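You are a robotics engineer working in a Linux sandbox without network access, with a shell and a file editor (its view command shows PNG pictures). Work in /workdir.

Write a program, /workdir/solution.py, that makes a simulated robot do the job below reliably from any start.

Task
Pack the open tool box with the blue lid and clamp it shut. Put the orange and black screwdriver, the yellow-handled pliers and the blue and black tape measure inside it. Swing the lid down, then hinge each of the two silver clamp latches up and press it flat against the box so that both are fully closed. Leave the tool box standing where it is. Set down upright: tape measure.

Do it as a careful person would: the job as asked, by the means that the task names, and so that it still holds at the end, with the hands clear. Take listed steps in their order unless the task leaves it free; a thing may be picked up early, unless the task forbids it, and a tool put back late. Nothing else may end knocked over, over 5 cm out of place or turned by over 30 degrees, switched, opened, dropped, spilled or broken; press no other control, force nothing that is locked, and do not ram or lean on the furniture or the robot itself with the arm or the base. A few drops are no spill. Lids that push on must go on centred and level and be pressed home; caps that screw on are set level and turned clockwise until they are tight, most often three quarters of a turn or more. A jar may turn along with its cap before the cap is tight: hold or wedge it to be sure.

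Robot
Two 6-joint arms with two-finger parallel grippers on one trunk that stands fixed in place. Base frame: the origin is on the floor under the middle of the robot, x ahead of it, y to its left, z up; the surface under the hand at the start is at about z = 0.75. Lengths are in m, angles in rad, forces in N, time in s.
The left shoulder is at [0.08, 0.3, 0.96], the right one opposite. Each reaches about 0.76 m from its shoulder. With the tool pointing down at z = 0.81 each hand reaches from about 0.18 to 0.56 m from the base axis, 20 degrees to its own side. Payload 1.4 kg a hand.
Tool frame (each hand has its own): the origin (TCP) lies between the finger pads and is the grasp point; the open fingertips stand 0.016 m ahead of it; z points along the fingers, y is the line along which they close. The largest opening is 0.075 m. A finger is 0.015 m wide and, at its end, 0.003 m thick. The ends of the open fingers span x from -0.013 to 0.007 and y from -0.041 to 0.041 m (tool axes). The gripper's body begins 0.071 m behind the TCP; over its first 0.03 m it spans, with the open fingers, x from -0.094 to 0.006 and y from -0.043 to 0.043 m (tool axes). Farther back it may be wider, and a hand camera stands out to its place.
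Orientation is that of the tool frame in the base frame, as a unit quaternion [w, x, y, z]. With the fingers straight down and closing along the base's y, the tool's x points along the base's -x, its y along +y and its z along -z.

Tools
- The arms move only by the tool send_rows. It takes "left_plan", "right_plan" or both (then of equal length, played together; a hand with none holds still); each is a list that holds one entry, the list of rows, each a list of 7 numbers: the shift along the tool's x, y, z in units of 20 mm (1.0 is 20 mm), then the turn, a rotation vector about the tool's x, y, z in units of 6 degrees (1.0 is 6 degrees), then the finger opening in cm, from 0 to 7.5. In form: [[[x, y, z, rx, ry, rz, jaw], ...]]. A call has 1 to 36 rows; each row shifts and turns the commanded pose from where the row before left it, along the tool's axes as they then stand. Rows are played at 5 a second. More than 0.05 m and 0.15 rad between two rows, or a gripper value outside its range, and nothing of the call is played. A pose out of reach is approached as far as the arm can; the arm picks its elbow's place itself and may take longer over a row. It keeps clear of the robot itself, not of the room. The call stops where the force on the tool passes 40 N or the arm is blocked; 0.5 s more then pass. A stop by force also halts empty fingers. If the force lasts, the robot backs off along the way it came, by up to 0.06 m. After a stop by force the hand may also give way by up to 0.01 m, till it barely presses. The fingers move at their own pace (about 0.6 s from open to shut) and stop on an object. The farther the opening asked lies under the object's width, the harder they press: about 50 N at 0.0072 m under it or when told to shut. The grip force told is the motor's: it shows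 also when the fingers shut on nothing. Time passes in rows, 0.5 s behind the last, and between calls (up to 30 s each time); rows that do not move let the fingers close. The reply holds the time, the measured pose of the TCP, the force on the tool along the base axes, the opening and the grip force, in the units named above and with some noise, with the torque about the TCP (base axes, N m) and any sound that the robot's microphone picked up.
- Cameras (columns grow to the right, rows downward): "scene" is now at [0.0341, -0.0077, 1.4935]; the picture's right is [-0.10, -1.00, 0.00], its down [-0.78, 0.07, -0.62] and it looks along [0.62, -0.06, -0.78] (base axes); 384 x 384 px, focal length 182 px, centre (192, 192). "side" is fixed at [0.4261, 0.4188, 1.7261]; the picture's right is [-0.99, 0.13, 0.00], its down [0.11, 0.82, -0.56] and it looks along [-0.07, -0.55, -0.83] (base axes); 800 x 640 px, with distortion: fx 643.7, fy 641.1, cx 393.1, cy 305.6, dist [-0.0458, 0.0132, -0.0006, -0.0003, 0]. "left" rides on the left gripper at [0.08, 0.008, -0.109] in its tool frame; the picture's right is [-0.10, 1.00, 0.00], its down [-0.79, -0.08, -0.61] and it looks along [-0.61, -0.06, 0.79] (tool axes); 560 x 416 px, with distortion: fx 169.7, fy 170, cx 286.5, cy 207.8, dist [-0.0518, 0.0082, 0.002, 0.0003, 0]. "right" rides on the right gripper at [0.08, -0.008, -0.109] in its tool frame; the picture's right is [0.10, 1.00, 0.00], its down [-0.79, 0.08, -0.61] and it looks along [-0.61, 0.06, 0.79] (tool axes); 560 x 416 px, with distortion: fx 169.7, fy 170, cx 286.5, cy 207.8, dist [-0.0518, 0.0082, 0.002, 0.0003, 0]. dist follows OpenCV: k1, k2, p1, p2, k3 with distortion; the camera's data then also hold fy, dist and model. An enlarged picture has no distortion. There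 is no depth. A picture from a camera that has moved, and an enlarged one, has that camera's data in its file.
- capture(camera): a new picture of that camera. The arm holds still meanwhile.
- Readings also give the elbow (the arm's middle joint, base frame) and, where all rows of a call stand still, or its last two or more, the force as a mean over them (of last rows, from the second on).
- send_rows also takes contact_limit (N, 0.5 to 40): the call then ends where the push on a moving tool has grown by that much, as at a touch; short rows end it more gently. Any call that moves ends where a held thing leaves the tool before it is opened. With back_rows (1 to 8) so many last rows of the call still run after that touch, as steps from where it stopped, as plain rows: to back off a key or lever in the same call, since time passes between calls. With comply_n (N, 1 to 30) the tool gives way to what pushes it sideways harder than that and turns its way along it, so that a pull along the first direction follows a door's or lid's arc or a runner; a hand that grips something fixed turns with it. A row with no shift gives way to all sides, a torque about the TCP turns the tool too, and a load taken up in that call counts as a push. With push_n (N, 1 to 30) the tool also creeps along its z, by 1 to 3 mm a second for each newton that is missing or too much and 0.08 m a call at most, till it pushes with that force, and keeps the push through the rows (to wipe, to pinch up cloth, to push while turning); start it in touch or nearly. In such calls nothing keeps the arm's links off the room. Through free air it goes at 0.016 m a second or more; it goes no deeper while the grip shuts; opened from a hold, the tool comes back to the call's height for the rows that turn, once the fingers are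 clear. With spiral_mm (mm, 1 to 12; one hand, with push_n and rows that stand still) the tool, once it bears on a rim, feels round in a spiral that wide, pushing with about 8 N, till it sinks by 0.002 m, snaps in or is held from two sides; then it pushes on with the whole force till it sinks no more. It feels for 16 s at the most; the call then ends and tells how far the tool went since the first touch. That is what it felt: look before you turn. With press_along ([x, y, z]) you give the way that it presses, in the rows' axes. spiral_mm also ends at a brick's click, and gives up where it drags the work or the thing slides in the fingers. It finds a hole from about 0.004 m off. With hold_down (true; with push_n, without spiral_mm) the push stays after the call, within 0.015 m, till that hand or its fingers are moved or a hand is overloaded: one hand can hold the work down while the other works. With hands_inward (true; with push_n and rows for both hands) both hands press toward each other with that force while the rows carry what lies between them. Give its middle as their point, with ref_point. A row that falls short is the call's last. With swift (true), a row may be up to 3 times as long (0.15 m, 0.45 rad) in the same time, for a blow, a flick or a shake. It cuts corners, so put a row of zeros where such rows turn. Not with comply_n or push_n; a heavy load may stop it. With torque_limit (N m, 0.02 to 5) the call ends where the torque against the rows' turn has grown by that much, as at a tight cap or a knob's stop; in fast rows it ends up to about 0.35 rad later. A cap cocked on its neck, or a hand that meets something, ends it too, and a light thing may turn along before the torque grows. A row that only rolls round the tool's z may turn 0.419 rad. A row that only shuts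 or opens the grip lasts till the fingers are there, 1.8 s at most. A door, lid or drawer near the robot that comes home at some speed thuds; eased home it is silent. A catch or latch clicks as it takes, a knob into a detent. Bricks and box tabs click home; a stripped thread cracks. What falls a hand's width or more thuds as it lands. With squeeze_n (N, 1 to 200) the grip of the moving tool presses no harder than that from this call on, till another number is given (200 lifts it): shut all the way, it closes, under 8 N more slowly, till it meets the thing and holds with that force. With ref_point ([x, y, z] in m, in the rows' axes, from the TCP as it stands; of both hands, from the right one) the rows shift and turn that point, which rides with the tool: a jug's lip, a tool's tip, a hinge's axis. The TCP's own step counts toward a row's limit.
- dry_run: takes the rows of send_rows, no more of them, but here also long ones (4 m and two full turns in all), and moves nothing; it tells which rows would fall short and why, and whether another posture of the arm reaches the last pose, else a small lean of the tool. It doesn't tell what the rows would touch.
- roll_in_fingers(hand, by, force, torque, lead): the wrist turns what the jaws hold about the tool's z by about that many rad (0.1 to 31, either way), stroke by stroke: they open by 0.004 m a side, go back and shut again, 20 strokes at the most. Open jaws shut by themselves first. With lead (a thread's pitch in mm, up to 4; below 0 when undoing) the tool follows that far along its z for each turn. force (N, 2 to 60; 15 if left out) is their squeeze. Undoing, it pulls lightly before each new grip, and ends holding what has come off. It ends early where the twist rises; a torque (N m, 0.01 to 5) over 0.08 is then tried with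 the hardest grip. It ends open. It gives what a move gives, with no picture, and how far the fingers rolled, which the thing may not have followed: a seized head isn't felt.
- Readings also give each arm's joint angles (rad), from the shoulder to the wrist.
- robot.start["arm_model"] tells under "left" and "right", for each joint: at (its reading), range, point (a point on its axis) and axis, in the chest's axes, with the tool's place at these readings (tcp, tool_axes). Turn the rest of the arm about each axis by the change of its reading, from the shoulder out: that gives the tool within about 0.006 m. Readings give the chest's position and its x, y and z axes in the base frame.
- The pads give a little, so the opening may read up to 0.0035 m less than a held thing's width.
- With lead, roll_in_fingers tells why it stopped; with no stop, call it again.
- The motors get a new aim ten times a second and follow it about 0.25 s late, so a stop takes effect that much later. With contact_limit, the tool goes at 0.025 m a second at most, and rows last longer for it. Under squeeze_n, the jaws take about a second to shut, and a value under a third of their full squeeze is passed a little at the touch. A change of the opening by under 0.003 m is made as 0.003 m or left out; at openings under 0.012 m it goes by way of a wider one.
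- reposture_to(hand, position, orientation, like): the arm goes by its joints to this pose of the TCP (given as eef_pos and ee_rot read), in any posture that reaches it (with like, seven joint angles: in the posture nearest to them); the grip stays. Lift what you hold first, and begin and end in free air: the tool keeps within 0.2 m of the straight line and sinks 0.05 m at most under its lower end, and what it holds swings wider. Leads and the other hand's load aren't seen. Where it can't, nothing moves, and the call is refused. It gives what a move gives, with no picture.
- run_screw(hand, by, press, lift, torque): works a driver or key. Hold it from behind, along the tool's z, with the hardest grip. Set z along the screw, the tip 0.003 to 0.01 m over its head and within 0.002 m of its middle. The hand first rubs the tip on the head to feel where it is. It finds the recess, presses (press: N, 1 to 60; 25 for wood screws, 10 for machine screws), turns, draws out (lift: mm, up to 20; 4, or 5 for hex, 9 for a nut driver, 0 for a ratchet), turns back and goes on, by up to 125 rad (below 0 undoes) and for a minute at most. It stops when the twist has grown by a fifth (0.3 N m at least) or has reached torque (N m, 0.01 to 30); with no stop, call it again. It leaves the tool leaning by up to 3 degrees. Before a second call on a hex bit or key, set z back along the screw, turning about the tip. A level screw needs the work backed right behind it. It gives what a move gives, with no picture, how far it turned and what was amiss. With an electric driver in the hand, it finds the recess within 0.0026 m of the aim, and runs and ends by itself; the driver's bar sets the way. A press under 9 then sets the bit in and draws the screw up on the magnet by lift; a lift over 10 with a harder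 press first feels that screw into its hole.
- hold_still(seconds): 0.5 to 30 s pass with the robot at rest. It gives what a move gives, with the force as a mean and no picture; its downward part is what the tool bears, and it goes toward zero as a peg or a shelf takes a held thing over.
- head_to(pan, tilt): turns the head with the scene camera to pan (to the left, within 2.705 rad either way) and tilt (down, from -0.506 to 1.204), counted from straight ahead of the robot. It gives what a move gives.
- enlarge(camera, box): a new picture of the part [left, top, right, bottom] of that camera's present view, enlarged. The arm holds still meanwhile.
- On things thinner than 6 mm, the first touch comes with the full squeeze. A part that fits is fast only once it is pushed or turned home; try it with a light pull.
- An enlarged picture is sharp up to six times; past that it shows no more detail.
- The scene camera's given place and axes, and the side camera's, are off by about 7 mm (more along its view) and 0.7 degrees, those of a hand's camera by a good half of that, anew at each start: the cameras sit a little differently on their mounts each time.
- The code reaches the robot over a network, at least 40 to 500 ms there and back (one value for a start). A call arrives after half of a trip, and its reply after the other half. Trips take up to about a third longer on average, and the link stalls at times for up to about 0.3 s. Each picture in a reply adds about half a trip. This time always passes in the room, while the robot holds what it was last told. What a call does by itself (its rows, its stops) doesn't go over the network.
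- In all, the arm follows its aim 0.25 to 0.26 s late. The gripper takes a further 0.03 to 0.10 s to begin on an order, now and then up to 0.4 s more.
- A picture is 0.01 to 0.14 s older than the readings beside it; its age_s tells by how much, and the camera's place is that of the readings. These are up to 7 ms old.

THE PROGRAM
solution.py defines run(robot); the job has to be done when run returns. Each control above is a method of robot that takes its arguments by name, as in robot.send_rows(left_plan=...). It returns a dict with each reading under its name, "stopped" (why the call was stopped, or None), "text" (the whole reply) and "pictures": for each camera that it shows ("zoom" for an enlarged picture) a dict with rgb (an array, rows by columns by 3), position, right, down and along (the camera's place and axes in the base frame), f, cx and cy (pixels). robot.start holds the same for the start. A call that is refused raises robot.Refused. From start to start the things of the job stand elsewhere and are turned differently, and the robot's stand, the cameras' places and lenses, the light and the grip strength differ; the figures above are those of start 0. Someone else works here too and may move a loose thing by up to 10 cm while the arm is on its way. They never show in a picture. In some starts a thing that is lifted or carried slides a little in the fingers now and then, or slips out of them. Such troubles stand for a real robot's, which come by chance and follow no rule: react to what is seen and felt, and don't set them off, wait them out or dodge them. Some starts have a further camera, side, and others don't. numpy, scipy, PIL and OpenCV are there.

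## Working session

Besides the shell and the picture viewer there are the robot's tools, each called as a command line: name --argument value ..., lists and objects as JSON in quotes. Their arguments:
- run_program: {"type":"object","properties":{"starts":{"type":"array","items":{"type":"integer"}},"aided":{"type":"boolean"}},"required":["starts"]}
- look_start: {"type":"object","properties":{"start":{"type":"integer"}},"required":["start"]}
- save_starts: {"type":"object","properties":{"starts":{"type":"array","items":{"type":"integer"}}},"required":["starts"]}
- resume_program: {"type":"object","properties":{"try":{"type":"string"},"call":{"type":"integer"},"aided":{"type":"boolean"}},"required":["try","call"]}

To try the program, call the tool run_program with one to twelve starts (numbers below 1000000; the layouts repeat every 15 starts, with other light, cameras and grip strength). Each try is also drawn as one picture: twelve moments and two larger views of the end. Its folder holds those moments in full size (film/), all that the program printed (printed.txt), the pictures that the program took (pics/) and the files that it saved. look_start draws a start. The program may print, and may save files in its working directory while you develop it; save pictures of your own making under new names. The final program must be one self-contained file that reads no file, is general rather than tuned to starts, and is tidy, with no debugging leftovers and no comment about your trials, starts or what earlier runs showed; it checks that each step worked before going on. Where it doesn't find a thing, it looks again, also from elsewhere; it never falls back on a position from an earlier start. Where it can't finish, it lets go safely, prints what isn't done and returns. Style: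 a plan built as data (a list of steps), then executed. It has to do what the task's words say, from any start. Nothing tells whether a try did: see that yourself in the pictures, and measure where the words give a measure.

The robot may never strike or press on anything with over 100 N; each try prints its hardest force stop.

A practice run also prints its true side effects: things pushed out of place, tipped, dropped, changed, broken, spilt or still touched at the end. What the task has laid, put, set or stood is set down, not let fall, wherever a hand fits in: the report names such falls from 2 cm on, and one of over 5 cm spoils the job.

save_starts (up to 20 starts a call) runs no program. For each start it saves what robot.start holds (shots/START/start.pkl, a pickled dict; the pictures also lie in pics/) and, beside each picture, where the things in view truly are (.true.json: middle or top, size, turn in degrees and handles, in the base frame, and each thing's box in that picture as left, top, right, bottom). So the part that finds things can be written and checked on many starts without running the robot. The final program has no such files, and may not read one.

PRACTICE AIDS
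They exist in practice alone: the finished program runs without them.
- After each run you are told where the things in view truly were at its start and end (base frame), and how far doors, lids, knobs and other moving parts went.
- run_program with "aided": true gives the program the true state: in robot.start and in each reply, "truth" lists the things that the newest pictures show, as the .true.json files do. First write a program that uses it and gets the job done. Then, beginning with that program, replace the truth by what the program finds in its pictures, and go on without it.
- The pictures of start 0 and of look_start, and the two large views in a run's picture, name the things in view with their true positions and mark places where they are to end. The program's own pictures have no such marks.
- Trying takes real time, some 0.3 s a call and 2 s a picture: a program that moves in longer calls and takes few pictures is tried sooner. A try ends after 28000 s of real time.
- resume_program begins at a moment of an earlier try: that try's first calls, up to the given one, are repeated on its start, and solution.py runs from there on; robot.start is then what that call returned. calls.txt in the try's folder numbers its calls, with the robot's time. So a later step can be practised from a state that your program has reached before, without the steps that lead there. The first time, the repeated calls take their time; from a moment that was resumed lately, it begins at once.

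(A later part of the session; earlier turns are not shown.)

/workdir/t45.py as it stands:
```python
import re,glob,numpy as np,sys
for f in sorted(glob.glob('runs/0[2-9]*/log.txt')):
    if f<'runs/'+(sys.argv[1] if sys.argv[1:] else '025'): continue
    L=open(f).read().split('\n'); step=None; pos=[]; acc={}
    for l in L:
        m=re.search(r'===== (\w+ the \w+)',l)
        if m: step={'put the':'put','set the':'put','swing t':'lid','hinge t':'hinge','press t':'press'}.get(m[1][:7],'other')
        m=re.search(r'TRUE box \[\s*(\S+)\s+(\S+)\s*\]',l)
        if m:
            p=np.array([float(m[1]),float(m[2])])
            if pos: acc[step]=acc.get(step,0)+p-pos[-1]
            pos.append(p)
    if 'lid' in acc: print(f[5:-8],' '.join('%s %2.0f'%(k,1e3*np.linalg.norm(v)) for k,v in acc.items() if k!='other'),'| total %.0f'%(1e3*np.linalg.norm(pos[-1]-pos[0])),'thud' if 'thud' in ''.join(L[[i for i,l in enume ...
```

run_program --starts '[210,211,213,215,216,222,224,219]' --aided true

```text
start 210: the program ran to its end; ended at 648 s after 349 calls; force stops 0; side effects: none; picture: runs/038_start210/film.png
truly, at the start (base frame, m): cross screwdriver middle [0.247, -0.177, 0.765], turned -135.0 degrees; tool box top [0.552, -0.198, 0.754], turned -45.0 degrees; pliers middle [0.524, 0.111, 0.758], turned -135.0 degrees; tape measure middle [0.389, -0.035, 0.783], turned -135.0 degrees; tool box lid middle [0.671, -0.078, 0.965], turned to 105.0 degrees (shut 0.0, open 105.0); left tool box latch middle [0.377, -0.214, 0.832], turned to 90.0 degrees (shut 0.0, open 90.0); right tool box latch middle [0.535, -0.373, 0.832], turned to 90.0 degrees (shut 0.0, open 90.0); tool box middle [0.548, -0.201, 0.811], turned -45.0 degrees;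 test lamp switch middle [0.428, -0.585, 0.779], turned to 7.0 degrees (shut -7.0, open 7.0); violet test lamp middle [0.46, -0.582, 0.792], turned 97.0 degrees; tracker power switch middle [0.35, -0.704, 0.8], turned to -7.0 degrees (shut -7.0, open 7.0); violet test lamp cord middle [0.18, -0.65, 0.756]
truly, at the end (base frame, m): cross screwdriver middle [0.63, -0.204, 0.769], turned 136.0 degrees; tool box top [0.551, -0.198, 0.754], turned -45.0 degrees; pliers middle [0.565, -0.216, 0.762], turned 137.0 degrees; tape measure middle [0.451, -0.105, 0.787], turned 146.0 degrees; tool box lid middle [0.548, -0.2, 0.915], turned to -0.0 degrees (shut 0.0, open 105.0); left tool box latch middle [0.391, -0.199, 0.871], turned to 0.0 degrees (shut 0.0, open 90.0); right tool box latch middle [0.548, -0.358, 0.871], turned to 0.0 degrees (shut 0.0, open 90.0); test lamp switch middle [0.428, -0.585, 0.779], turned to 7.0 degrees (shut -7.0, open 7.0); violet test lamp middle [0.46, -0.582, 0.792], turned 97.0 degrees; tool box middle [0.547, -0.201, 0.811], turned -45.0 degrees; tracker power switch middle [0.35, -0.704, 0.8], turned to -7.0 degrees (shut -7.0, open 7.0); violet test lamp cord middle [0.18, -0.65, 0.756]; log key middle [0.315, -0.739, 0.798], slid to -0.0 (shut 0.0, open 0.005); calibration key middle [0.279, -0.774, 0.798], slid to -0.0 (shut 0.0, open 0.005)
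truly, parts that move: tool box lid turns from 0 (shut) to 105 (open) degrees: 105 at the start, -0 to 105 on the way, -0 at the end; left tool box latch turns from 0 (shut) to 90 (open) degrees: 90 at the start, -0 to 90 on the way, 0 at the end; right tool box latch turns from 0 (shut) to 90 (open) degrees: 90 at the start, -0 to 90 on the way, 0 at the end; test lamp switch turns from -7 (shut) to 7 (open) degrees: 7 at the start, 7 to 7 on the way, 7 at the end; tracker power switch turns from -7 (shut) to 7 (open) degrees: -7 at the start, -7 to -7 on the way, -7 at the end; log key slides from 0 (shut) to 5 (open) mm: -0 at the start, -0 to -0 on the way, -0 at the end; calibration key slides from 0 (shut) to 5 (open) mm: -0 at the start, -0 to -0 on the way, -0 at the end; record key slides from 0 (shut) to 5 (open) mm: -0 at the start, -0 to -0 on the way, -0 at the end
While trying to put the tape measure in the box: the right hand lost what it held.
The tool box is packed and clamped shut.

start 211: the program ran to its end; ended at 642 s after 325 calls; force stops 0; side effects: none; picture: runs/038_start211/film.png
truly, at the start (base frame, m): cross screwdriver middle [0.283, -0.071, 0.765], turned -135.0 degrees; tool box top [0.587, -0.092, 0.754], turned -45.0 degrees; pliers middle [0.56, 0.217, 0.758], turned -135.0 degrees; tape measure middle [0.424, 0.071, 0.783], turned -135.0 degrees; tool box lid middle [0.706, 0.028, 0.965], turned to 105.0 degrees (shut 0.0, open 105.0); left tool box latch middle [0.412, -0.108, 0.832], turned to 90.0 degrees (shut 0.0, open 90.0); right tool box latch middle [0.571, -0.267, 0.832], turned to 90.0 degrees (shut 0.0, open 90.0); test lamp switch middle [0.464, -0.479, 0.779], turned to 7.0 degrees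 (shut -7.0, open 7.0); violet test lamp middle [0.495, -0.475, 0.792], turned 97.0 degrees; tool box middle [0.584, -0.095, 0.811], turned -45.0 degrees; tracker power switch middle [0.386, -0.598, 0.8], turned to -7.0 degrees (shut -7.0, open 7.0); violet test lamp cord middle [0.216, -0.544, 0.756]; log key middle [0.35, -0.633, 0.798], slid to -0.0 (shut 0.0, open 0.005); calibration key middle [0.315, -0.668, 0.798], slid to -0.0 (shut 0.0, open 0.005); record key middle [0.279, -0.704, 0.798], slid to -0.0 (shut 0.0, open 0.005)
truly, at the end (base frame, m): cross screwdriver middle [0.662, -0.09, 0.769], turned 134.0 degrees; tool box top [0.585, -0.092, 0.754], turned -45.0 degrees; pliers middle [0.614, -0.1, 0.762], turned 123.0 degrees; tape measure middle [0.485, -0.025, 0.787], turned -151.0 degrees; tool box lid middle [0.583, -0.094, 0.915], turned to -0.0 degrees (shut 0.0, open 105.0); left tool box latch middle [0.425, -0.093, 0.871], turned to 0.0 degrees (shut 0.0, open 90.0); right tool box latch middle [0.583, -0.252, 0.871], turned to 0.0 degrees (shut 0.0, open 90.0); test lamp switch middle [0.464, -0.479, 0.779], turned to 7.0 degrees (shut -7.0, open 7.0); violet test lamp middle [0.495, -0.475, 0.792], turned 97.0 degrees; tracker power switch middle [0.386, -0.598, 0.8], turned to -7.0 degrees (shut -7.0, open 7.0); violet test lamp cord middle [0.216, -0.544, 0.756]; log key middle [0.35, -0.633, 0.798], slid to -0.0 (shut 0.0, open 0.005); calibration key middle [0.315, -0.668, 0.798], slid to -0.0 (shut 0.0, open 0.005); record key middle [0.279, -0.704, 0.798], slid to -0.0 (shut 0.0, open 0.005); tool box middle [0.582, -0.095, 0.811], turned -45.0 degrees
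truly, parts that move: tool box lid turns from 0 (shut) to 105 (open) degrees: 105 at the start, -0 to 105 on the way, -0 at the end; left tool box latch turns from 0 (shut) to 90 (open) degrees: 90 at the start, -0 to 90 on the way, 0 at the end; right tool box latch turns from 0 (shut) to 90 (open) degrees: 90 at the start, -0 to 90 on the way, 0 at the end; test lamp switch turns from -7 (shut) to 7 (open) degrees: 7 at the start, 7 to 7 on the way, 7 at the end; tracker power switch turns from -7 (shut) to 7 (open) degrees: -7 at the start, -7 to -7 on the way, -7 at the end; log key slides from 0 (shut) to 5 (open) mm: -0 at the start, -0 to -0 on the way, -0 at the end; calibration key slides from 0 (shut) to 5 (open) mm: -0 at the start, -0 to -0 on the way, -0 at the end; record key slides from 0 (shut) to 5 (open) mm: -0 at the start, -0 to -0 on the way, -0 at the end
While trying to put the pliers in the box: the left hand lost what it held.
The tool box is packed and clamped shut.

start 213: the program ran to its end; ended at 724 s after 336 calls; force stops 0; side effects: none; picture: runs/038_start213/film.png
truly, at the start (base frame, m): cross screwdriver middle [0.318, -0.035, 0.765], turned -135.0 degrees; tool box top [0.622, -0.057, 0.754], turned -45.0 degrees; pliers middle [0.595, 0.252, 0.758], turned -135.0 degrees; tape measure middle [0.459, 0.107, 0.783], turned -135.0 degrees; tool box lid middle [0.742, 0.063, 0.965], turned to 105.0 degrees (shut 0.0, open 105.0); left tool box latch middle [0.448, -0.073, 0.832], turned to 90.0 degrees (shut 0.0, open 90.0); right tool box latch middle [0.606, -0.231, 0.832], turned to 90.0 degrees (shut 0.0, open 90.0); test lamp switch middle [0.499, -0.444, 0.779], turned to 7.0 degrees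 (shut -7.0, open 7.0); violet test lamp middle [0.531, -0.44, 0.792], turned 97.0 degrees; tracker power switch middle [0.421, -0.562, 0.8], turned to -7.0 degrees (shut -7.0, open 7.0); violet test lamp cord middle [0.251, -0.509, 0.756]; log key middle [0.385, -0.598, 0.798], slid to -0.0 (shut 0.0, open 0.005); tool box middle [0.619, -0.06, 0.811], turned -45.0 degrees; calibration key middle [0.35, -0.633, 0.798], slid to -0.0 (shut 0.0, open 0.005); record key middle [0.315, -0.668, 0.798], slid to -0.0 (shut 0.0, open 0.005); blue marker box middle [0.633, -0.661, 0.784], turned -147.0 degrees
truly, at the end (base frame, m): cross screwdriver middle [0.691, -0.066, 0.769], turned -57.0 degrees; tool box top [0.624, -0.058, 0.754], turned -46.0 degrees; pliers middle [0.621, -0.065, 0.762], turned -49.0 degrees; tape measure middle [0.522, 0.026, 0.787], turned 135.0 degrees; tool box lid middle [0.622, -0.06, 0.915], turned to -0.0 degrees (shut 0.0, open 105.0); left tool box latch middle [0.464, -0.058, 0.871], turned to 0.0 degrees (shut 0.0, open 90.0); right tool box latch middle [0.62, -0.218, 0.871], turned to 0.0 degrees (shut 0.0, open 90.0); test lamp switch middle [0.499, -0.444, 0.779], turned to 7.0 degrees (shut -7.0, open 7.0); tracker power switch middle [0.421, -0.562, 0.8], turned to -7.0 degrees (shut -7.0, open 7.0); violet test lamp middle [0.531, -0.44, 0.792], turned 97.0 degrees; log key middle [0.385, -0.598, 0.798], slid to -0.0 (shut 0.0, open 0.005); violet test lamp cord middle [0.251, -0.509, 0.756]; calibration key middle [0.35, -0.633, 0.798], slid to -0.0 (shut 0.0, open 0.005); record key middle [0.315, -0.668, 0.798], slid to -0.0 (shut 0.0, open 0.005); violet test lamp plug middle [0.056, -0.636, 0.825], turned 135.0 degrees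; marker tracker cord middle [0.195, -0.697, 0.762]
truly, parts that move: tool box lid turns from 0 (shut) to 105 (open) degrees: 105 at the start, -0 to 105 on the way, -0 at the end; left tool box latch turns from 0 (shut) to 90 (open) degrees: 90 at the start, -0 to 90 on the way, 0 at the end; right tool box latch turns from 0 (shut) to 90 (open) degrees: 90 at the start, -0 to 90 on the way, 0 at the end; test lamp switch turns from -7 (shut) to 7 (open) degrees: 7 at the start, 7 to 7 on the way, 7 at the end; tracker power switch turns from -7 (shut) to 7 (open) degrees: -7 at the start, -7 to -7 on the way, -7 at the end; log key slides from 0 (shut) to 5 (open) mm: -0 at the start, -0 to -0 on the way, -0 at the end; calibration key slides from 0 (shut) to 5 (open) mm: -0 at the start, -0 to -0 on the way, -0 at the end; record key slides from 0 (shut) to 5 (open) mm: -0 at the start, -0 to -0 on the way, -0 at the end
While trying to put the screwdriver in the box: the fingers missed the screwdriver.
The tool box is packed and clamped shut.

start 215: the program ran to its end; ended at 590 s after 311 calls; force stops 0; side effects: none; picture: runs/038_start215/film.png
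truly, at the start (base frame, m): cross screwdriver middle [0.318, -0.106, 0.765], turned -135.0 degrees; tool box top [0.622, -0.127, 0.754], turned -45.0 degrees; pliers middle [0.595, 0.182, 0.758], turned -135.0 degrees; tape measure middle [0.459, 0.036, 0.783], turned -135.0 degrees; tool box lid middle [0.742, -0.008, 0.965], turned to 105.0 degrees (shut 0.0, open 105.0); left tool box latch middle [0.448, -0.144, 0.832], turned to 90.0 degrees (shut 0.0, open 90.0); right tool box latch middle [0.606, -0.302, 0.832], turned to 90.0 degrees (shut 0.0, open 90.0); test lamp switch middle [0.499, -0.515, 0.779], turned to 7.0 degrees (shut -7.0, open 7.0); violet test lamp middle [0.531, -0.511, 0.792], turned 97.0 degrees; tool box middle [0.619, -0.13, 0.811], turned -45.0 degrees; violet test lamp cord middle [0.251, -0.58, 0.756]; tracker power switch middle [0.421, -0.633, 0.8], turned to -7.0 degrees (shut -7.0, open 7.0); log key middle [0.385, -0.668, 0.798], slid to -0.0 (shut 0.0, open 0.005); calibration key middle [0.35, -0.704, 0.798], slid to -0.0 (shut 0.0, open 0.005)
truly, at the end (base frame, m): cross screwdriver middle [0.668, -0.096, 0.769], turned 126.0 degrees; tool box top [0.619, -0.127, 0.754], turned -46.0 degrees; pliers middle [0.612, -0.135, 0.762], turned -55.0 degrees; tape measure middle [0.513, -0.056, 0.787], turned -137.0 degrees; tool box lid middle [0.617, -0.129, 0.915], turned to -0.0 degrees (shut 0.0, open 105.0); left tool box latch middle [0.459, -0.126, 0.871], turned to 0.0 degrees (shut 0.0, open 90.0); right tool box latch middle [0.614, -0.287, 0.871], turned to 0.0 degrees (shut 0.0, open 90.0); test lamp switch middle [0.499, -0.515, 0.779], turned to 7.0 degrees (shut -7.0, open 7.0); violet test lamp cord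 middle [0.251, -0.58, 0.756]; violet test lamp middle [0.531, -0.511, 0.792], turned 97.0 degrees; tracker power switch middle [0.421, -0.633, 0.8], turned to -7.0 degrees (shut -7.0, open 7.0); log key middle [0.385, -0.668, 0.798], slid to -0.0 (shut 0.0, open 0.005); calibration key middle [0.35, -0.704, 0.798], slid to -0.0 (shut 0.0, open 0.005); record key middle [0.315, -0.739, 0.798], slid to -0.0 (shut 0.0, open 0.005); tool box middle [0.615, -0.13, 0.811], turned -46.0 degrees
truly, parts that move: tool box lid turns from 0 (shut) to 105 (open) degrees: 105 at the start, -0 to 105 on the way, -0 at the end; left tool box latch turns from 0 (shut) to 90 (open) degrees: 90 at the start, -0 to 90 on the way, 0 at the end; right tool box latch turns from 0 (shut) to 90 (open) degrees: 90 at the start, -0 to 90 on the way, 0 at the end; test lamp switch turns from -7 (shut) to 7 (open) degrees: 7 at the start, 7 to 7 on the way, 7 at the end; tracker power switch turns from -7 (shut) to 7 (open) degrees: -7 at the start, -7 to -7 on the way, -7 at the end; log key slides from 0 (shut) to 5 (open) mm: -0 at the start, -0 to -0 on the way, -0 at the end; calibration key slides from 0 (shut) to 5 (open) mm: -0 at the start, -0 to -0 on the way, -0 at the end; record key slides from 0 (shut) to 5 (open) mm: -0 at the start, -0 to -0 on the way, -0 at the end
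The tool box is packed and clamped shut.

start 216: the program ran to its end; ended at 627 s after 312 calls; force stops 0; side effects: none; picture: runs/038_start216/film.png
truly, at the start (base frame, m): cross screwdriver middle [0.212, -0.141, 0.765], turned -135.0 degrees; tool box top [0.516, -0.163, 0.754], turned -45.0 degrees; pliers middle [0.489, 0.146, 0.758], turned -135.0 degrees; tape measure middle [0.353, 0.001, 0.783], turned -135.0 degrees; tool box lid middle [0.636, -0.043, 0.965], turned to 105.0 degrees (shut 0.0, open 105.0); left tool box latch middle [0.341, -0.179, 0.832], turned to 90.0 degrees (shut 0.0, open 90.0); right tool box latch middle [0.5, -0.337, 0.832], turned to 90.0 degrees (shut 0.0, open 90.0); tool box middle [0.513, -0.166, 0.811], turned -45.0 degrees; violet test lamp middle [0.425, -0.546, 0.792], turned 97.0 degrees; test lamp switch middle [0.393, -0.55, 0.779], turned to 7.0 degrees (shut -7.0, open 7.0); tracker power switch middle [0.315, -0.668, 0.8], turned to -7.0 degrees (shut -7.0, open 7.0); violet test lamp cord middle [0.145, -0.615, 0.756]; log key middle [0.279, -0.704, 0.798], slid to -0.0 (shut 0.0, open 0.005)
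truly, at the end (base frame, m): cross screwdriver middle [0.554, -0.129, 0.769], turned 130.0 degrees; tool box top [0.513, -0.161, 0.754], turned -46.0 degrees; pliers middle [0.504, -0.184, 0.762], turned 133.0 degrees; tape measure middle [0.415, -0.067, 0.787], turned 137.0 degrees; tool box lid middle [0.511, -0.163, 0.915], turned to -0.0 degrees (shut 0.0, open 105.0); left tool box latch middle [0.353, -0.16, 0.871], turned to 0.0 degrees (shut 0.0, open 90.0); right tool box latch middle [0.509, -0.321, 0.871], turned to 0.0 degrees (shut 0.0, open 90.0); test lamp switch middle [0.393, -0.55, 0.779], turned to 7.0 degrees (shut -7.0, open 7.0); violet test lamp middle [0.425, -0.546, 0.792], turned 97.0 degrees; tracker power switch middle [0.315, -0.668, 0.8], turned to -7.0 degrees (shut -7.0, open 7.0); tool box middle [0.51, -0.164, 0.811], turned -46.0 degrees; log key middle [0.279, -0.704, 0.798], slid to -0.0 (shut 0.0, open 0.005); violet test lamp cord middle [0.145, -0.615, 0.756]; calibration key middle [0.244, -0.739, 0.798], slid to -0.0 (shut 0.0, open 0.005)
truly, parts that move: tool box lid turns from 0 (shut) to 105 (open) degrees: 105 at the start, -0 to 105 on the way, -0 at the end; left tool box latch turns from 0 (shut) to 90 (open) degrees: 90 at the start, -0 to 90 on the way, 0 at the end; right tool box latch turns from 0 (shut) to 90 (open) degrees: 90 at the start, -0 to 90 on the way, 0 at the end; test lamp switch turns from -7 (shut) to 7 (open) degrees: 7 at the start, 7 to 7 on the way, 7 at the end; tracker power switch turns from -7 (shut) to 7 (open) degrees: -7 at the start, -7 to -7 on the way, -7 at the end; log key slides from 0 (shut) to 5 (open) mm: -0 at the start, -0 to -0 on the way, -0 at the end; calibration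 key slides from 0 (shut) to 5 (open) mm: -0 at the start, -0 to -0 on the way, -0 at the end; record key slides from 0 (shut) to 5 (open) mm: -0 at the start, -0 to -0 on the way, -0 at the end
The tool box is packed and clamped shut.

start 222: the program ran to its end; ended at 746 s after 323 calls; force stops 0; side effects: none; picture: runs/038_start222/film.png
truly, at the start (base frame, m): cross screwdriver middle [0.318, -0.035, 0.765], turned -135.0 degrees; tool box top [0.622, -0.057, 0.754], turned -45.0 degrees; pliers middle [0.595, 0.252, 0.758], turned -135.0 degrees; tape measure middle [0.459, 0.107, 0.783], turned -135.0 degrees; tool box lid middle [0.742, 0.063, 0.965], turned to 105.0 degrees (shut 0.0, open 105.0); left tool box latch middle [0.448, -0.073, 0.832], turned to 90.0 degrees (shut 0.0, open 90.0); right tool box latch middle [0.606, -0.231, 0.832], turned to 90.0 degrees (shut 0.0, open 90.0); test lamp switch middle [0.499, -0.444, 0.779], turned to 7.0 degrees (shut -7.0, open 7.0); violet test lamp middle [0.531, -0.44, 0.792], turned 97.0 degrees; tracker power switch middle [0.421, -0.562, 0.8], turned to -7.0 degrees (shut -7.0, open 7.0); violet test lamp cord middle [0.251, -0.509, 0.756]; log key middle [0.385, -0.598, 0.798], slid to -0.0 (shut 0.0, open 0.005); calibration key middle [0.35, -0.633, 0.798], slid to -0.0 (shut 0.0, open 0.005); tool box middle [0.619, -0.06, 0.811], turned -45.0 degrees; record key middle [0.315, -0.668, 0.798], slid to -0.0 (shut 0.0, open 0.005); blue marker box middle [0.633, -0.661, 0.784], turned -147.0 degrees
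truly, at the end (base frame, m): cross screwdriver middle [0.654, -0.001, 0.769], turned 134.0 degrees; tool box top [0.621, -0.058, 0.754], turned -46.0 degrees; pliers middle [0.641, -0.073, 0.762], turned -25.0 degrees; tape measure middle [0.528, 0.011, 0.787], turned 135.0 degrees; tool box lid middle [0.619, -0.06, 0.915], turned to -0.0 degrees (shut 0.0, open 105.0); left tool box latch middle [0.461, -0.058, 0.871], turned to 0.0 degrees (shut 0.0, open 90.0); right tool box latch middle [0.618, -0.218, 0.871], turned to 0.0 degrees (shut 0.0, open 90.0); test lamp switch middle [0.499, -0.444, 0.779], turned to 7.0 degrees (shut -7.0, open 7.0); tracker power switch middle [0.421, -0.562, 0.8], turned to -7.0 degrees (shut -7.0, open 7.0); violet test lamp cord middle [0.251, -0.509, 0.756]; log key middle [0.385, -0.598, 0.798], slid to -0.0 (shut 0.0, open 0.005); violet test lamp middle [0.531, -0.44, 0.792], turned 97.0 degrees; calibration key middle [0.35, -0.633, 0.798], slid to -0.0 (shut 0.0, open 0.005); record key middle [0.315, -0.668, 0.798], slid to -0.0 (shut 0.0, open 0.005); violet test lamp plug middle [0.056, -0.636, 0.825], turned 135.0 degrees; marker tracker cord middle [0.195, -0.697, 0.762]
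truly, parts that move: tool box lid turns from 0 (shut) to 105 (open) degrees: 105 at the start, -0 to 105 on the way, -0 at the end; left tool box latch turns from 0 (shut) to 90 (open) degrees: 90 at the start, -0 to 90 on the way, 0 at the end; right tool box latch turns from 0 (shut) to 90 (open) degrees: 90 at the start, -0 to 90 on the way, 0 at the end; test lamp switch turns from -7 (shut) to 7 (open) degrees: 7 at the start, 7 to 7 on the way, 7 at the end; tracker power switch turns from -7 (shut) to 7 (open) degrees: -7 at the start, -7 to -7 on the way, -7 at the end; log key slides from 0 (shut) to 5 (open) mm: -0 at the start, -0 to -0 on the way, -0 at the end; calibration key slides from 0 (shut) to 5 (open) mm: -0 at the start, -0 to -0 on the way, -0 at the end; record key slides from 0 (shut) to 5 (open) mm: -0 at the start, -0 to -0 on the way, -0 at the end
While trying to put the pliers in the box: the hand does not find the pliers in the place expected.
The tool box is packed and clamped shut.

start 224: the program ran to its end; ended at 640 s after 310 calls; force stops 0; side effects: none; picture: runs/038_start224/film.png
truly, at the start (base frame, m): cross screwdriver middle [0.318, -0.035, 0.765], turned -135.0 degrees; tool box top [0.622, -0.057, 0.754], turned -45.0 degrees; pliers middle [0.595, 0.252, 0.758], turned -135.0 degrees; tape measure middle [0.459, 0.107, 0.783], turned -135.0 degrees; tool box lid middle [0.742, 0.063, 0.965], turned to 105.0 degrees (shut 0.0, open 105.0); left tool box latch middle [0.448, -0.073, 0.832], turned to 90.0 degrees (shut 0.0, open 90.0); right tool box latch middle [0.606, -0.231, 0.832], turned to 90.0 degrees (shut 0.0, open 90.0); test lamp switch middle [0.499, -0.444, 0.779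], turned to 7.0 degrees (shut -7.0, open 7.0); violet test lamp middle [0.531, -0.44, 0.792], turned 97.0 degrees; tracker power switch middle [0.421, -0.562, 0.8], turned to -7.0 degrees (shut -7.0, open 7.0); violet test lamp cord middle [0.251, -0.509, 0.756]; log key middle [0.385, -0.598, 0.798], slid to -0.0 (shut 0.0, open 0.005); tool box middle [0.619, -0.06, 0.811], turned -45.0 degrees; calibration key middle [0.35, -0.633, 0.798], slid to -0.0 (shut 0.0, open 0.005); record key middle [0.315, -0.668, 0.798], slid to -0.0 (shut 0.0, open 0.005); blue marker box middle [0.633, -0.661, 0.784], turned -147.0 degrees
truly, at the end (base frame, m): cross screwdriver middle [0.667, -0.018, 0.769], turned 131.0 degrees; tool box top [0.623, -0.058, 0.754], turned -46.0 degrees; pliers middle [0.644, -0.061, 0.762], turned 127.0 degrees; tape measure middle [0.527, 0.02, 0.787], turned 136.0 degrees; tool box lid middle [0.62, -0.06, 0.915], turned to -0.0 degrees (shut 0.0, open 105.0); left tool box latch middle [0.463, -0.057, 0.871], turned to 0.0 degrees (shut 0.0, open 90.0); right tool box latch middle [0.619, -0.218, 0.871], turned to 0.0 degrees (shut 0.0, open 90.0); tracker power switch middle [0.421, -0.562, 0.8], turned to -7.0 degrees (shut -7.0, open 7.0); test lamp switch middle [0.499, -0.444, 0.779], turned to 7.0 degrees (shut -7.0, open 7.0); violet test lamp cord middle [0.251, -0.509, 0.756]; log key middle [0.385, -0.598, 0.798], slid to -0.0 (shut 0.0, open 0.005); violet test lamp middle [0.531, -0.44, 0.792], turned 97.0 degrees; calibration key middle [0.35, -0.633, 0.798], slid to -0.0 (shut 0.0, open 0.005); record key middle [0.315, -0.668, 0.798], slid to -0.0 (shut 0.0, open 0.005); violet test lamp plug middle [0.056, -0.636, 0.825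], turned 135.0 degrees; marker tracker cord middle [0.195, -0.697, 0.762]
truly, parts that move: tool box lid turns from 0 (shut) to 105 (open) degrees: 105 at the start, -0 to 105 on the way, -0 at the end; left tool box latch turns from 0 (shut) to 90 (open) degrees: 90 at the start, -0 to 90 on the way, 0 at the end; right tool box latch turns from 0 (shut) to 90 (open) degrees: 90 at the start, -0 to 90 on the way, 0 at the end; test lamp switch turns from -7 (shut) to 7 (open) degrees: 7 at the start, 7 to 7 on the way, 7 at the end; tracker power switch turns from -7 (shut) to 7 (open) degrees: -7 at the start, -7 to -7 on the way, -7 at the end; log key slides from 0 (shut) to 5 (open) mm: -0 at the start, -0 to -0 on the way, -0 at the end; calibration key slides from 0 (shut) to 5 (open) mm: -0 at the start, -0 to -0 on the way, -0 at the end; record key slides from 0 (shut) to 5 (open) mm: -0 at the start, -0 to -0 on the way, -0 at the end
While trying to put the pliers in the box: the hand does not find the pliers in the place expected.
The tool box is packed and clamped shut.

start 219: the program ran to its end; ended at 600 s after 310 calls; force stops 0; side effects: none; picture: runs/038_start219/film.png
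truly, at the start (base frame, m): cross screwdriver middle [0.283, -0.071, 0.765], turned -135.0 degrees; tool box top [0.587, -0.092, 0.754], turned -45.0 degrees; pliers middle [0.56, 0.217, 0.758], turned -135.0 degrees; tape measure middle [0.424, 0.071, 0.783], turned -135.0 degrees; tool box lid middle [0.706, 0.028, 0.965], turned to 105.0 degrees (shut 0.0, open 105.0); left tool box latch middle [0.412, -0.108, 0.832], turned to 90.0 degrees (shut 0.0, open 90.0); right tool box latch middle [0.571, -0.267, 0.832], turned to 90.0 degrees (shut 0.0, open 90.0); test lamp switch middle [0.464, -0.479, 0.779], turned to 7.0 degrees (shut -7.0, open 7.0); violet test lamp middle [0.495, -0.475, 0.792], turned 97.0 degrees; tool box middle [0.584, -0.095, 0.811], turned -45.0 degrees; tracker power switch middle [0.386, -0.598, 0.8], turned to -7.0 degrees (shut -7.0, open 7.0); violet test lamp cord middle [0.216, -0.544, 0.756]; log key middle [0.35, -0.633, 0.798], slid to -0.0 (shut 0.0, open 0.005)
truly, at the end (base frame, m): cross screwdriver middle [0.663, -0.086, 0.769], turned 130.0 degrees; tool box top [0.587, -0.092, 0.754], turned -45.0 degrees; pliers middle [0.601, -0.114, 0.762], turned -59.0 degrees; tape measure middle [0.488, -0.023, 0.787], turned -155.0 degrees; tool box lid middle [0.585, -0.094, 0.915], turned to -0.0 degrees (shut 0.0, open 105.0); left tool box latch middle [0.427, -0.093, 0.871], turned to 0.0 degrees (shut 0.0, open 90.0); right tool box latch middle [0.585, -0.252, 0.871], turned to 0.0 degrees (shut 0.0, open 90.0); test lamp switch middle [0.464, -0.479, 0.779], turned to 7.0 degrees (shut -7.0, open 7.0); violet test lamp middle [0.495, -0.475, 0.792], turned 97.0 degrees; tracker power switch middle [0.386, -0.598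, 0.8], turned to -7.0 degrees (shut -7.0, open 7.0); violet test lamp cord middle [0.216, -0.544, 0.756]; log key middle [0.35, -0.633, 0.798], slid to -0.0 (shut 0.0, open 0.005); calibration key middle [0.315, -0.668, 0.798], slid to -0.0 (shut 0.0, open 0.005); record key middle [0.279, -0.704, 0.798], slid to -0.0 (shut 0.0, open 0.005); tool box middle [0.584, -0.095, 0.811], turned -45.0 degrees
truly, parts that move: tool box lid turns from 0 (shut) to 105 (open) degrees: 105 at the start, -0 to 105 on the way, -0 at the end; left tool box latch turns from 0 (shut) to 90 (open) degrees: 90 at the start, -0 to 90 on the way, 0 at the end; right tool box latch turns from 0 (shut) to 90 (open) degrees: 90 at the start, -0 to 90 on the way, 0 at the end; test lamp switch turns from -7 (shut) to 7 (open) degrees: 7 at the start, 7 to 7 on the way, 7 at the end; tracker power switch turns from -7 (shut) to 7 (open) degrees: -7 at the start, -7 to -7 on the way, -7 at the end; log key slides from 0 (shut) to 5 (open) mm: -0 at the start, -0 to -0 on the way, -0 at the end; calibration key slides from 0 (shut) to 5 (open) mm: -0 at the start, -0 to -0 on the way, -0 at the end; record key slides from 0 (shut) to 5 (open) mm: -0 at the start, -0 to -0 on the way, -0 at the end
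The tool box is packed and clamped shut.
```

```bash
cd /workdir && python3 t45.py 038 | cut -c1-200; for s in 213 210 211; do echo "== $s"; grep -B7 -A4 "^>> While" runs/038_start$s/log.txt | grep -v "grip 0.075" | cut -c1-190; done
```

```text
038_start210 put  0 lid  1 hinge  1 press  0 | total 2 
038_start211 put  0 lid  0 hinge  2 press  0 | total 2 
038_start213 put  1 lid  3 hinge  1 press  0 | total 3 
038_start215 put  0 lid  0 hinge  3 press  0 | total 3 thud
038_start216 put  1 lid  1 hinge  3 press  1 | total 4 
038_start219 put  0 lid  0 hinge  1 press  1 | total 0 
038_start222 put  1 lid  2 hinge  4 press  0 | total 3 
038_start224 put  0 lid  2 hinge  1 press  0 | total 2 
== 213
[47 173s]   follow True sup 0.76 n 71 0 [-230 -158    4] y-89
[51 177s] 023_sight.pkl right sup 0.86 n 49 err [-0.2 -1.3 -2.9] [-0.1 -0.1 -0. ] 
[51 177s]   follow True sup 0.74 n 65 0 [-230 -157    3] y-89
[60 187s]   lowered mm [-0.3 -0.3 -0.5] deg [-0.3  0.2  0.3] aim-read [-1.  1. -4.] F [-1.6 -2.4  6.2] fz [2, 2, 1, 2, 2, 2, 4, 10, 6]
[61 191s]   grip 0 12 -> 0.0262
[62 192s]   grip 0 200 -> 0.0259
[63 194s]   grip 0.06 200 -> 0.0595
>> While trying to put the screwdriver in the box: the fingers missed the screwdriver.
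[67 204s] 024_scene.pkl box [ 0.606 -0.053] -44.0 lid 105 latches 90.0 90.0 
      TRUE box [ 0.622 -0.056] -45 | 105.0 | 90.0 | 90.0 | cros [-226 -199   15] y-83 t0 | plie [-237  199    8] y-90 t1 | tape [-231    0   33] y-90 t1
[67 204s]   find screwdriver True sup 0.91 n 81 (0, '[-234 -151    0] y-84')
== 210
[164 381s]   follow True sup 0.63 n 131 0 [-231   -1    1] y-91
[169 386s] 041_sight.pkl right sup 0.97 n 69 err [-0.2  0.9 -1.1] [-0.  -0.1 -0. ] 
[169 386s]   follow True sup 0.75 n 137 0 [-231    0    1] y-91
[177 397s]   grip 0 12 -> 0.0390
[178 398s]   grip 0 200 -> 0.0316
[181 400s] 042_sight.pkl right sup 0.90 n 71 err [-0.7  1.1 -2.2] [ 0.  -0.1 -0. ] INHAND off [-2.  0. -8.] tilt 21 vs 20 yaw -137 vs -136
[182 407s] TEXT heard: thud / stopped in row 19 (right hand): the held thing left the tool; the commanded pose is now the measured one
>> While trying to put the tape measure in the box: the right hand lost what it held.
[183 408s]   grip 0 200 -> 0.0000
[187 416s] 043_scene.pkl box [ 0.549 -0.196] -44.8 lid 105 latches 90.0 90.0 
      TRUE box [ 0.552 -0.198] -45 | 105.0 | 90.0 | 90.0 | cros [60 52 19] y-179 t0 | plie [23 -3 12] y-178 t1 | tape [-114  -32   37] y171 t1
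== 211
[82 238s]   follow True sup 0.86 n 98 0 [-232  195    1] y-91
[85 241s] 029_sight.pkl left sup 0.93 n 29 err [ 0. -2. -1.] [ 0.2 -0.1 -0. ] 
[85 241s]   follow True sup 0.84 n 87 0 [-231  193    1] y-92
[94 250s]   lowered mm [ 0.9 -0.2 -3.2] deg [-0.  -0.  -0.8] aim-read [ -2.  -1. -12.] F [ 2.4 -1.1  4.7] fz [2, 1, 2, 1, 2, 2, 3, 7, 5]
[95 253s]   grip 0 12 -> 0.0149
[96 254s]   grip 0 200 -> 0.0143
[97 256s] TEXT stopped in row 7 (left hand): the held thing left the tool; the commanded pose is now the measured one
>> While trying to put the pliers in the box: the left hand lost what it held.
[98 258s]   grip 0 200 -> 0.0000
[102 266s] 030_scene.pkl box [ 0.598 -0.094] -44.7 lid 105 latches 90.0 90.0 
      TRUE box [ 0.587 -0.092] -45 | 105.0 | 90.0 | 90.0 | cros [52 56 19] y179 t22 | plie [-251  189    8] y-98 t1 | tape [-231    0   33] y-90 t1
```

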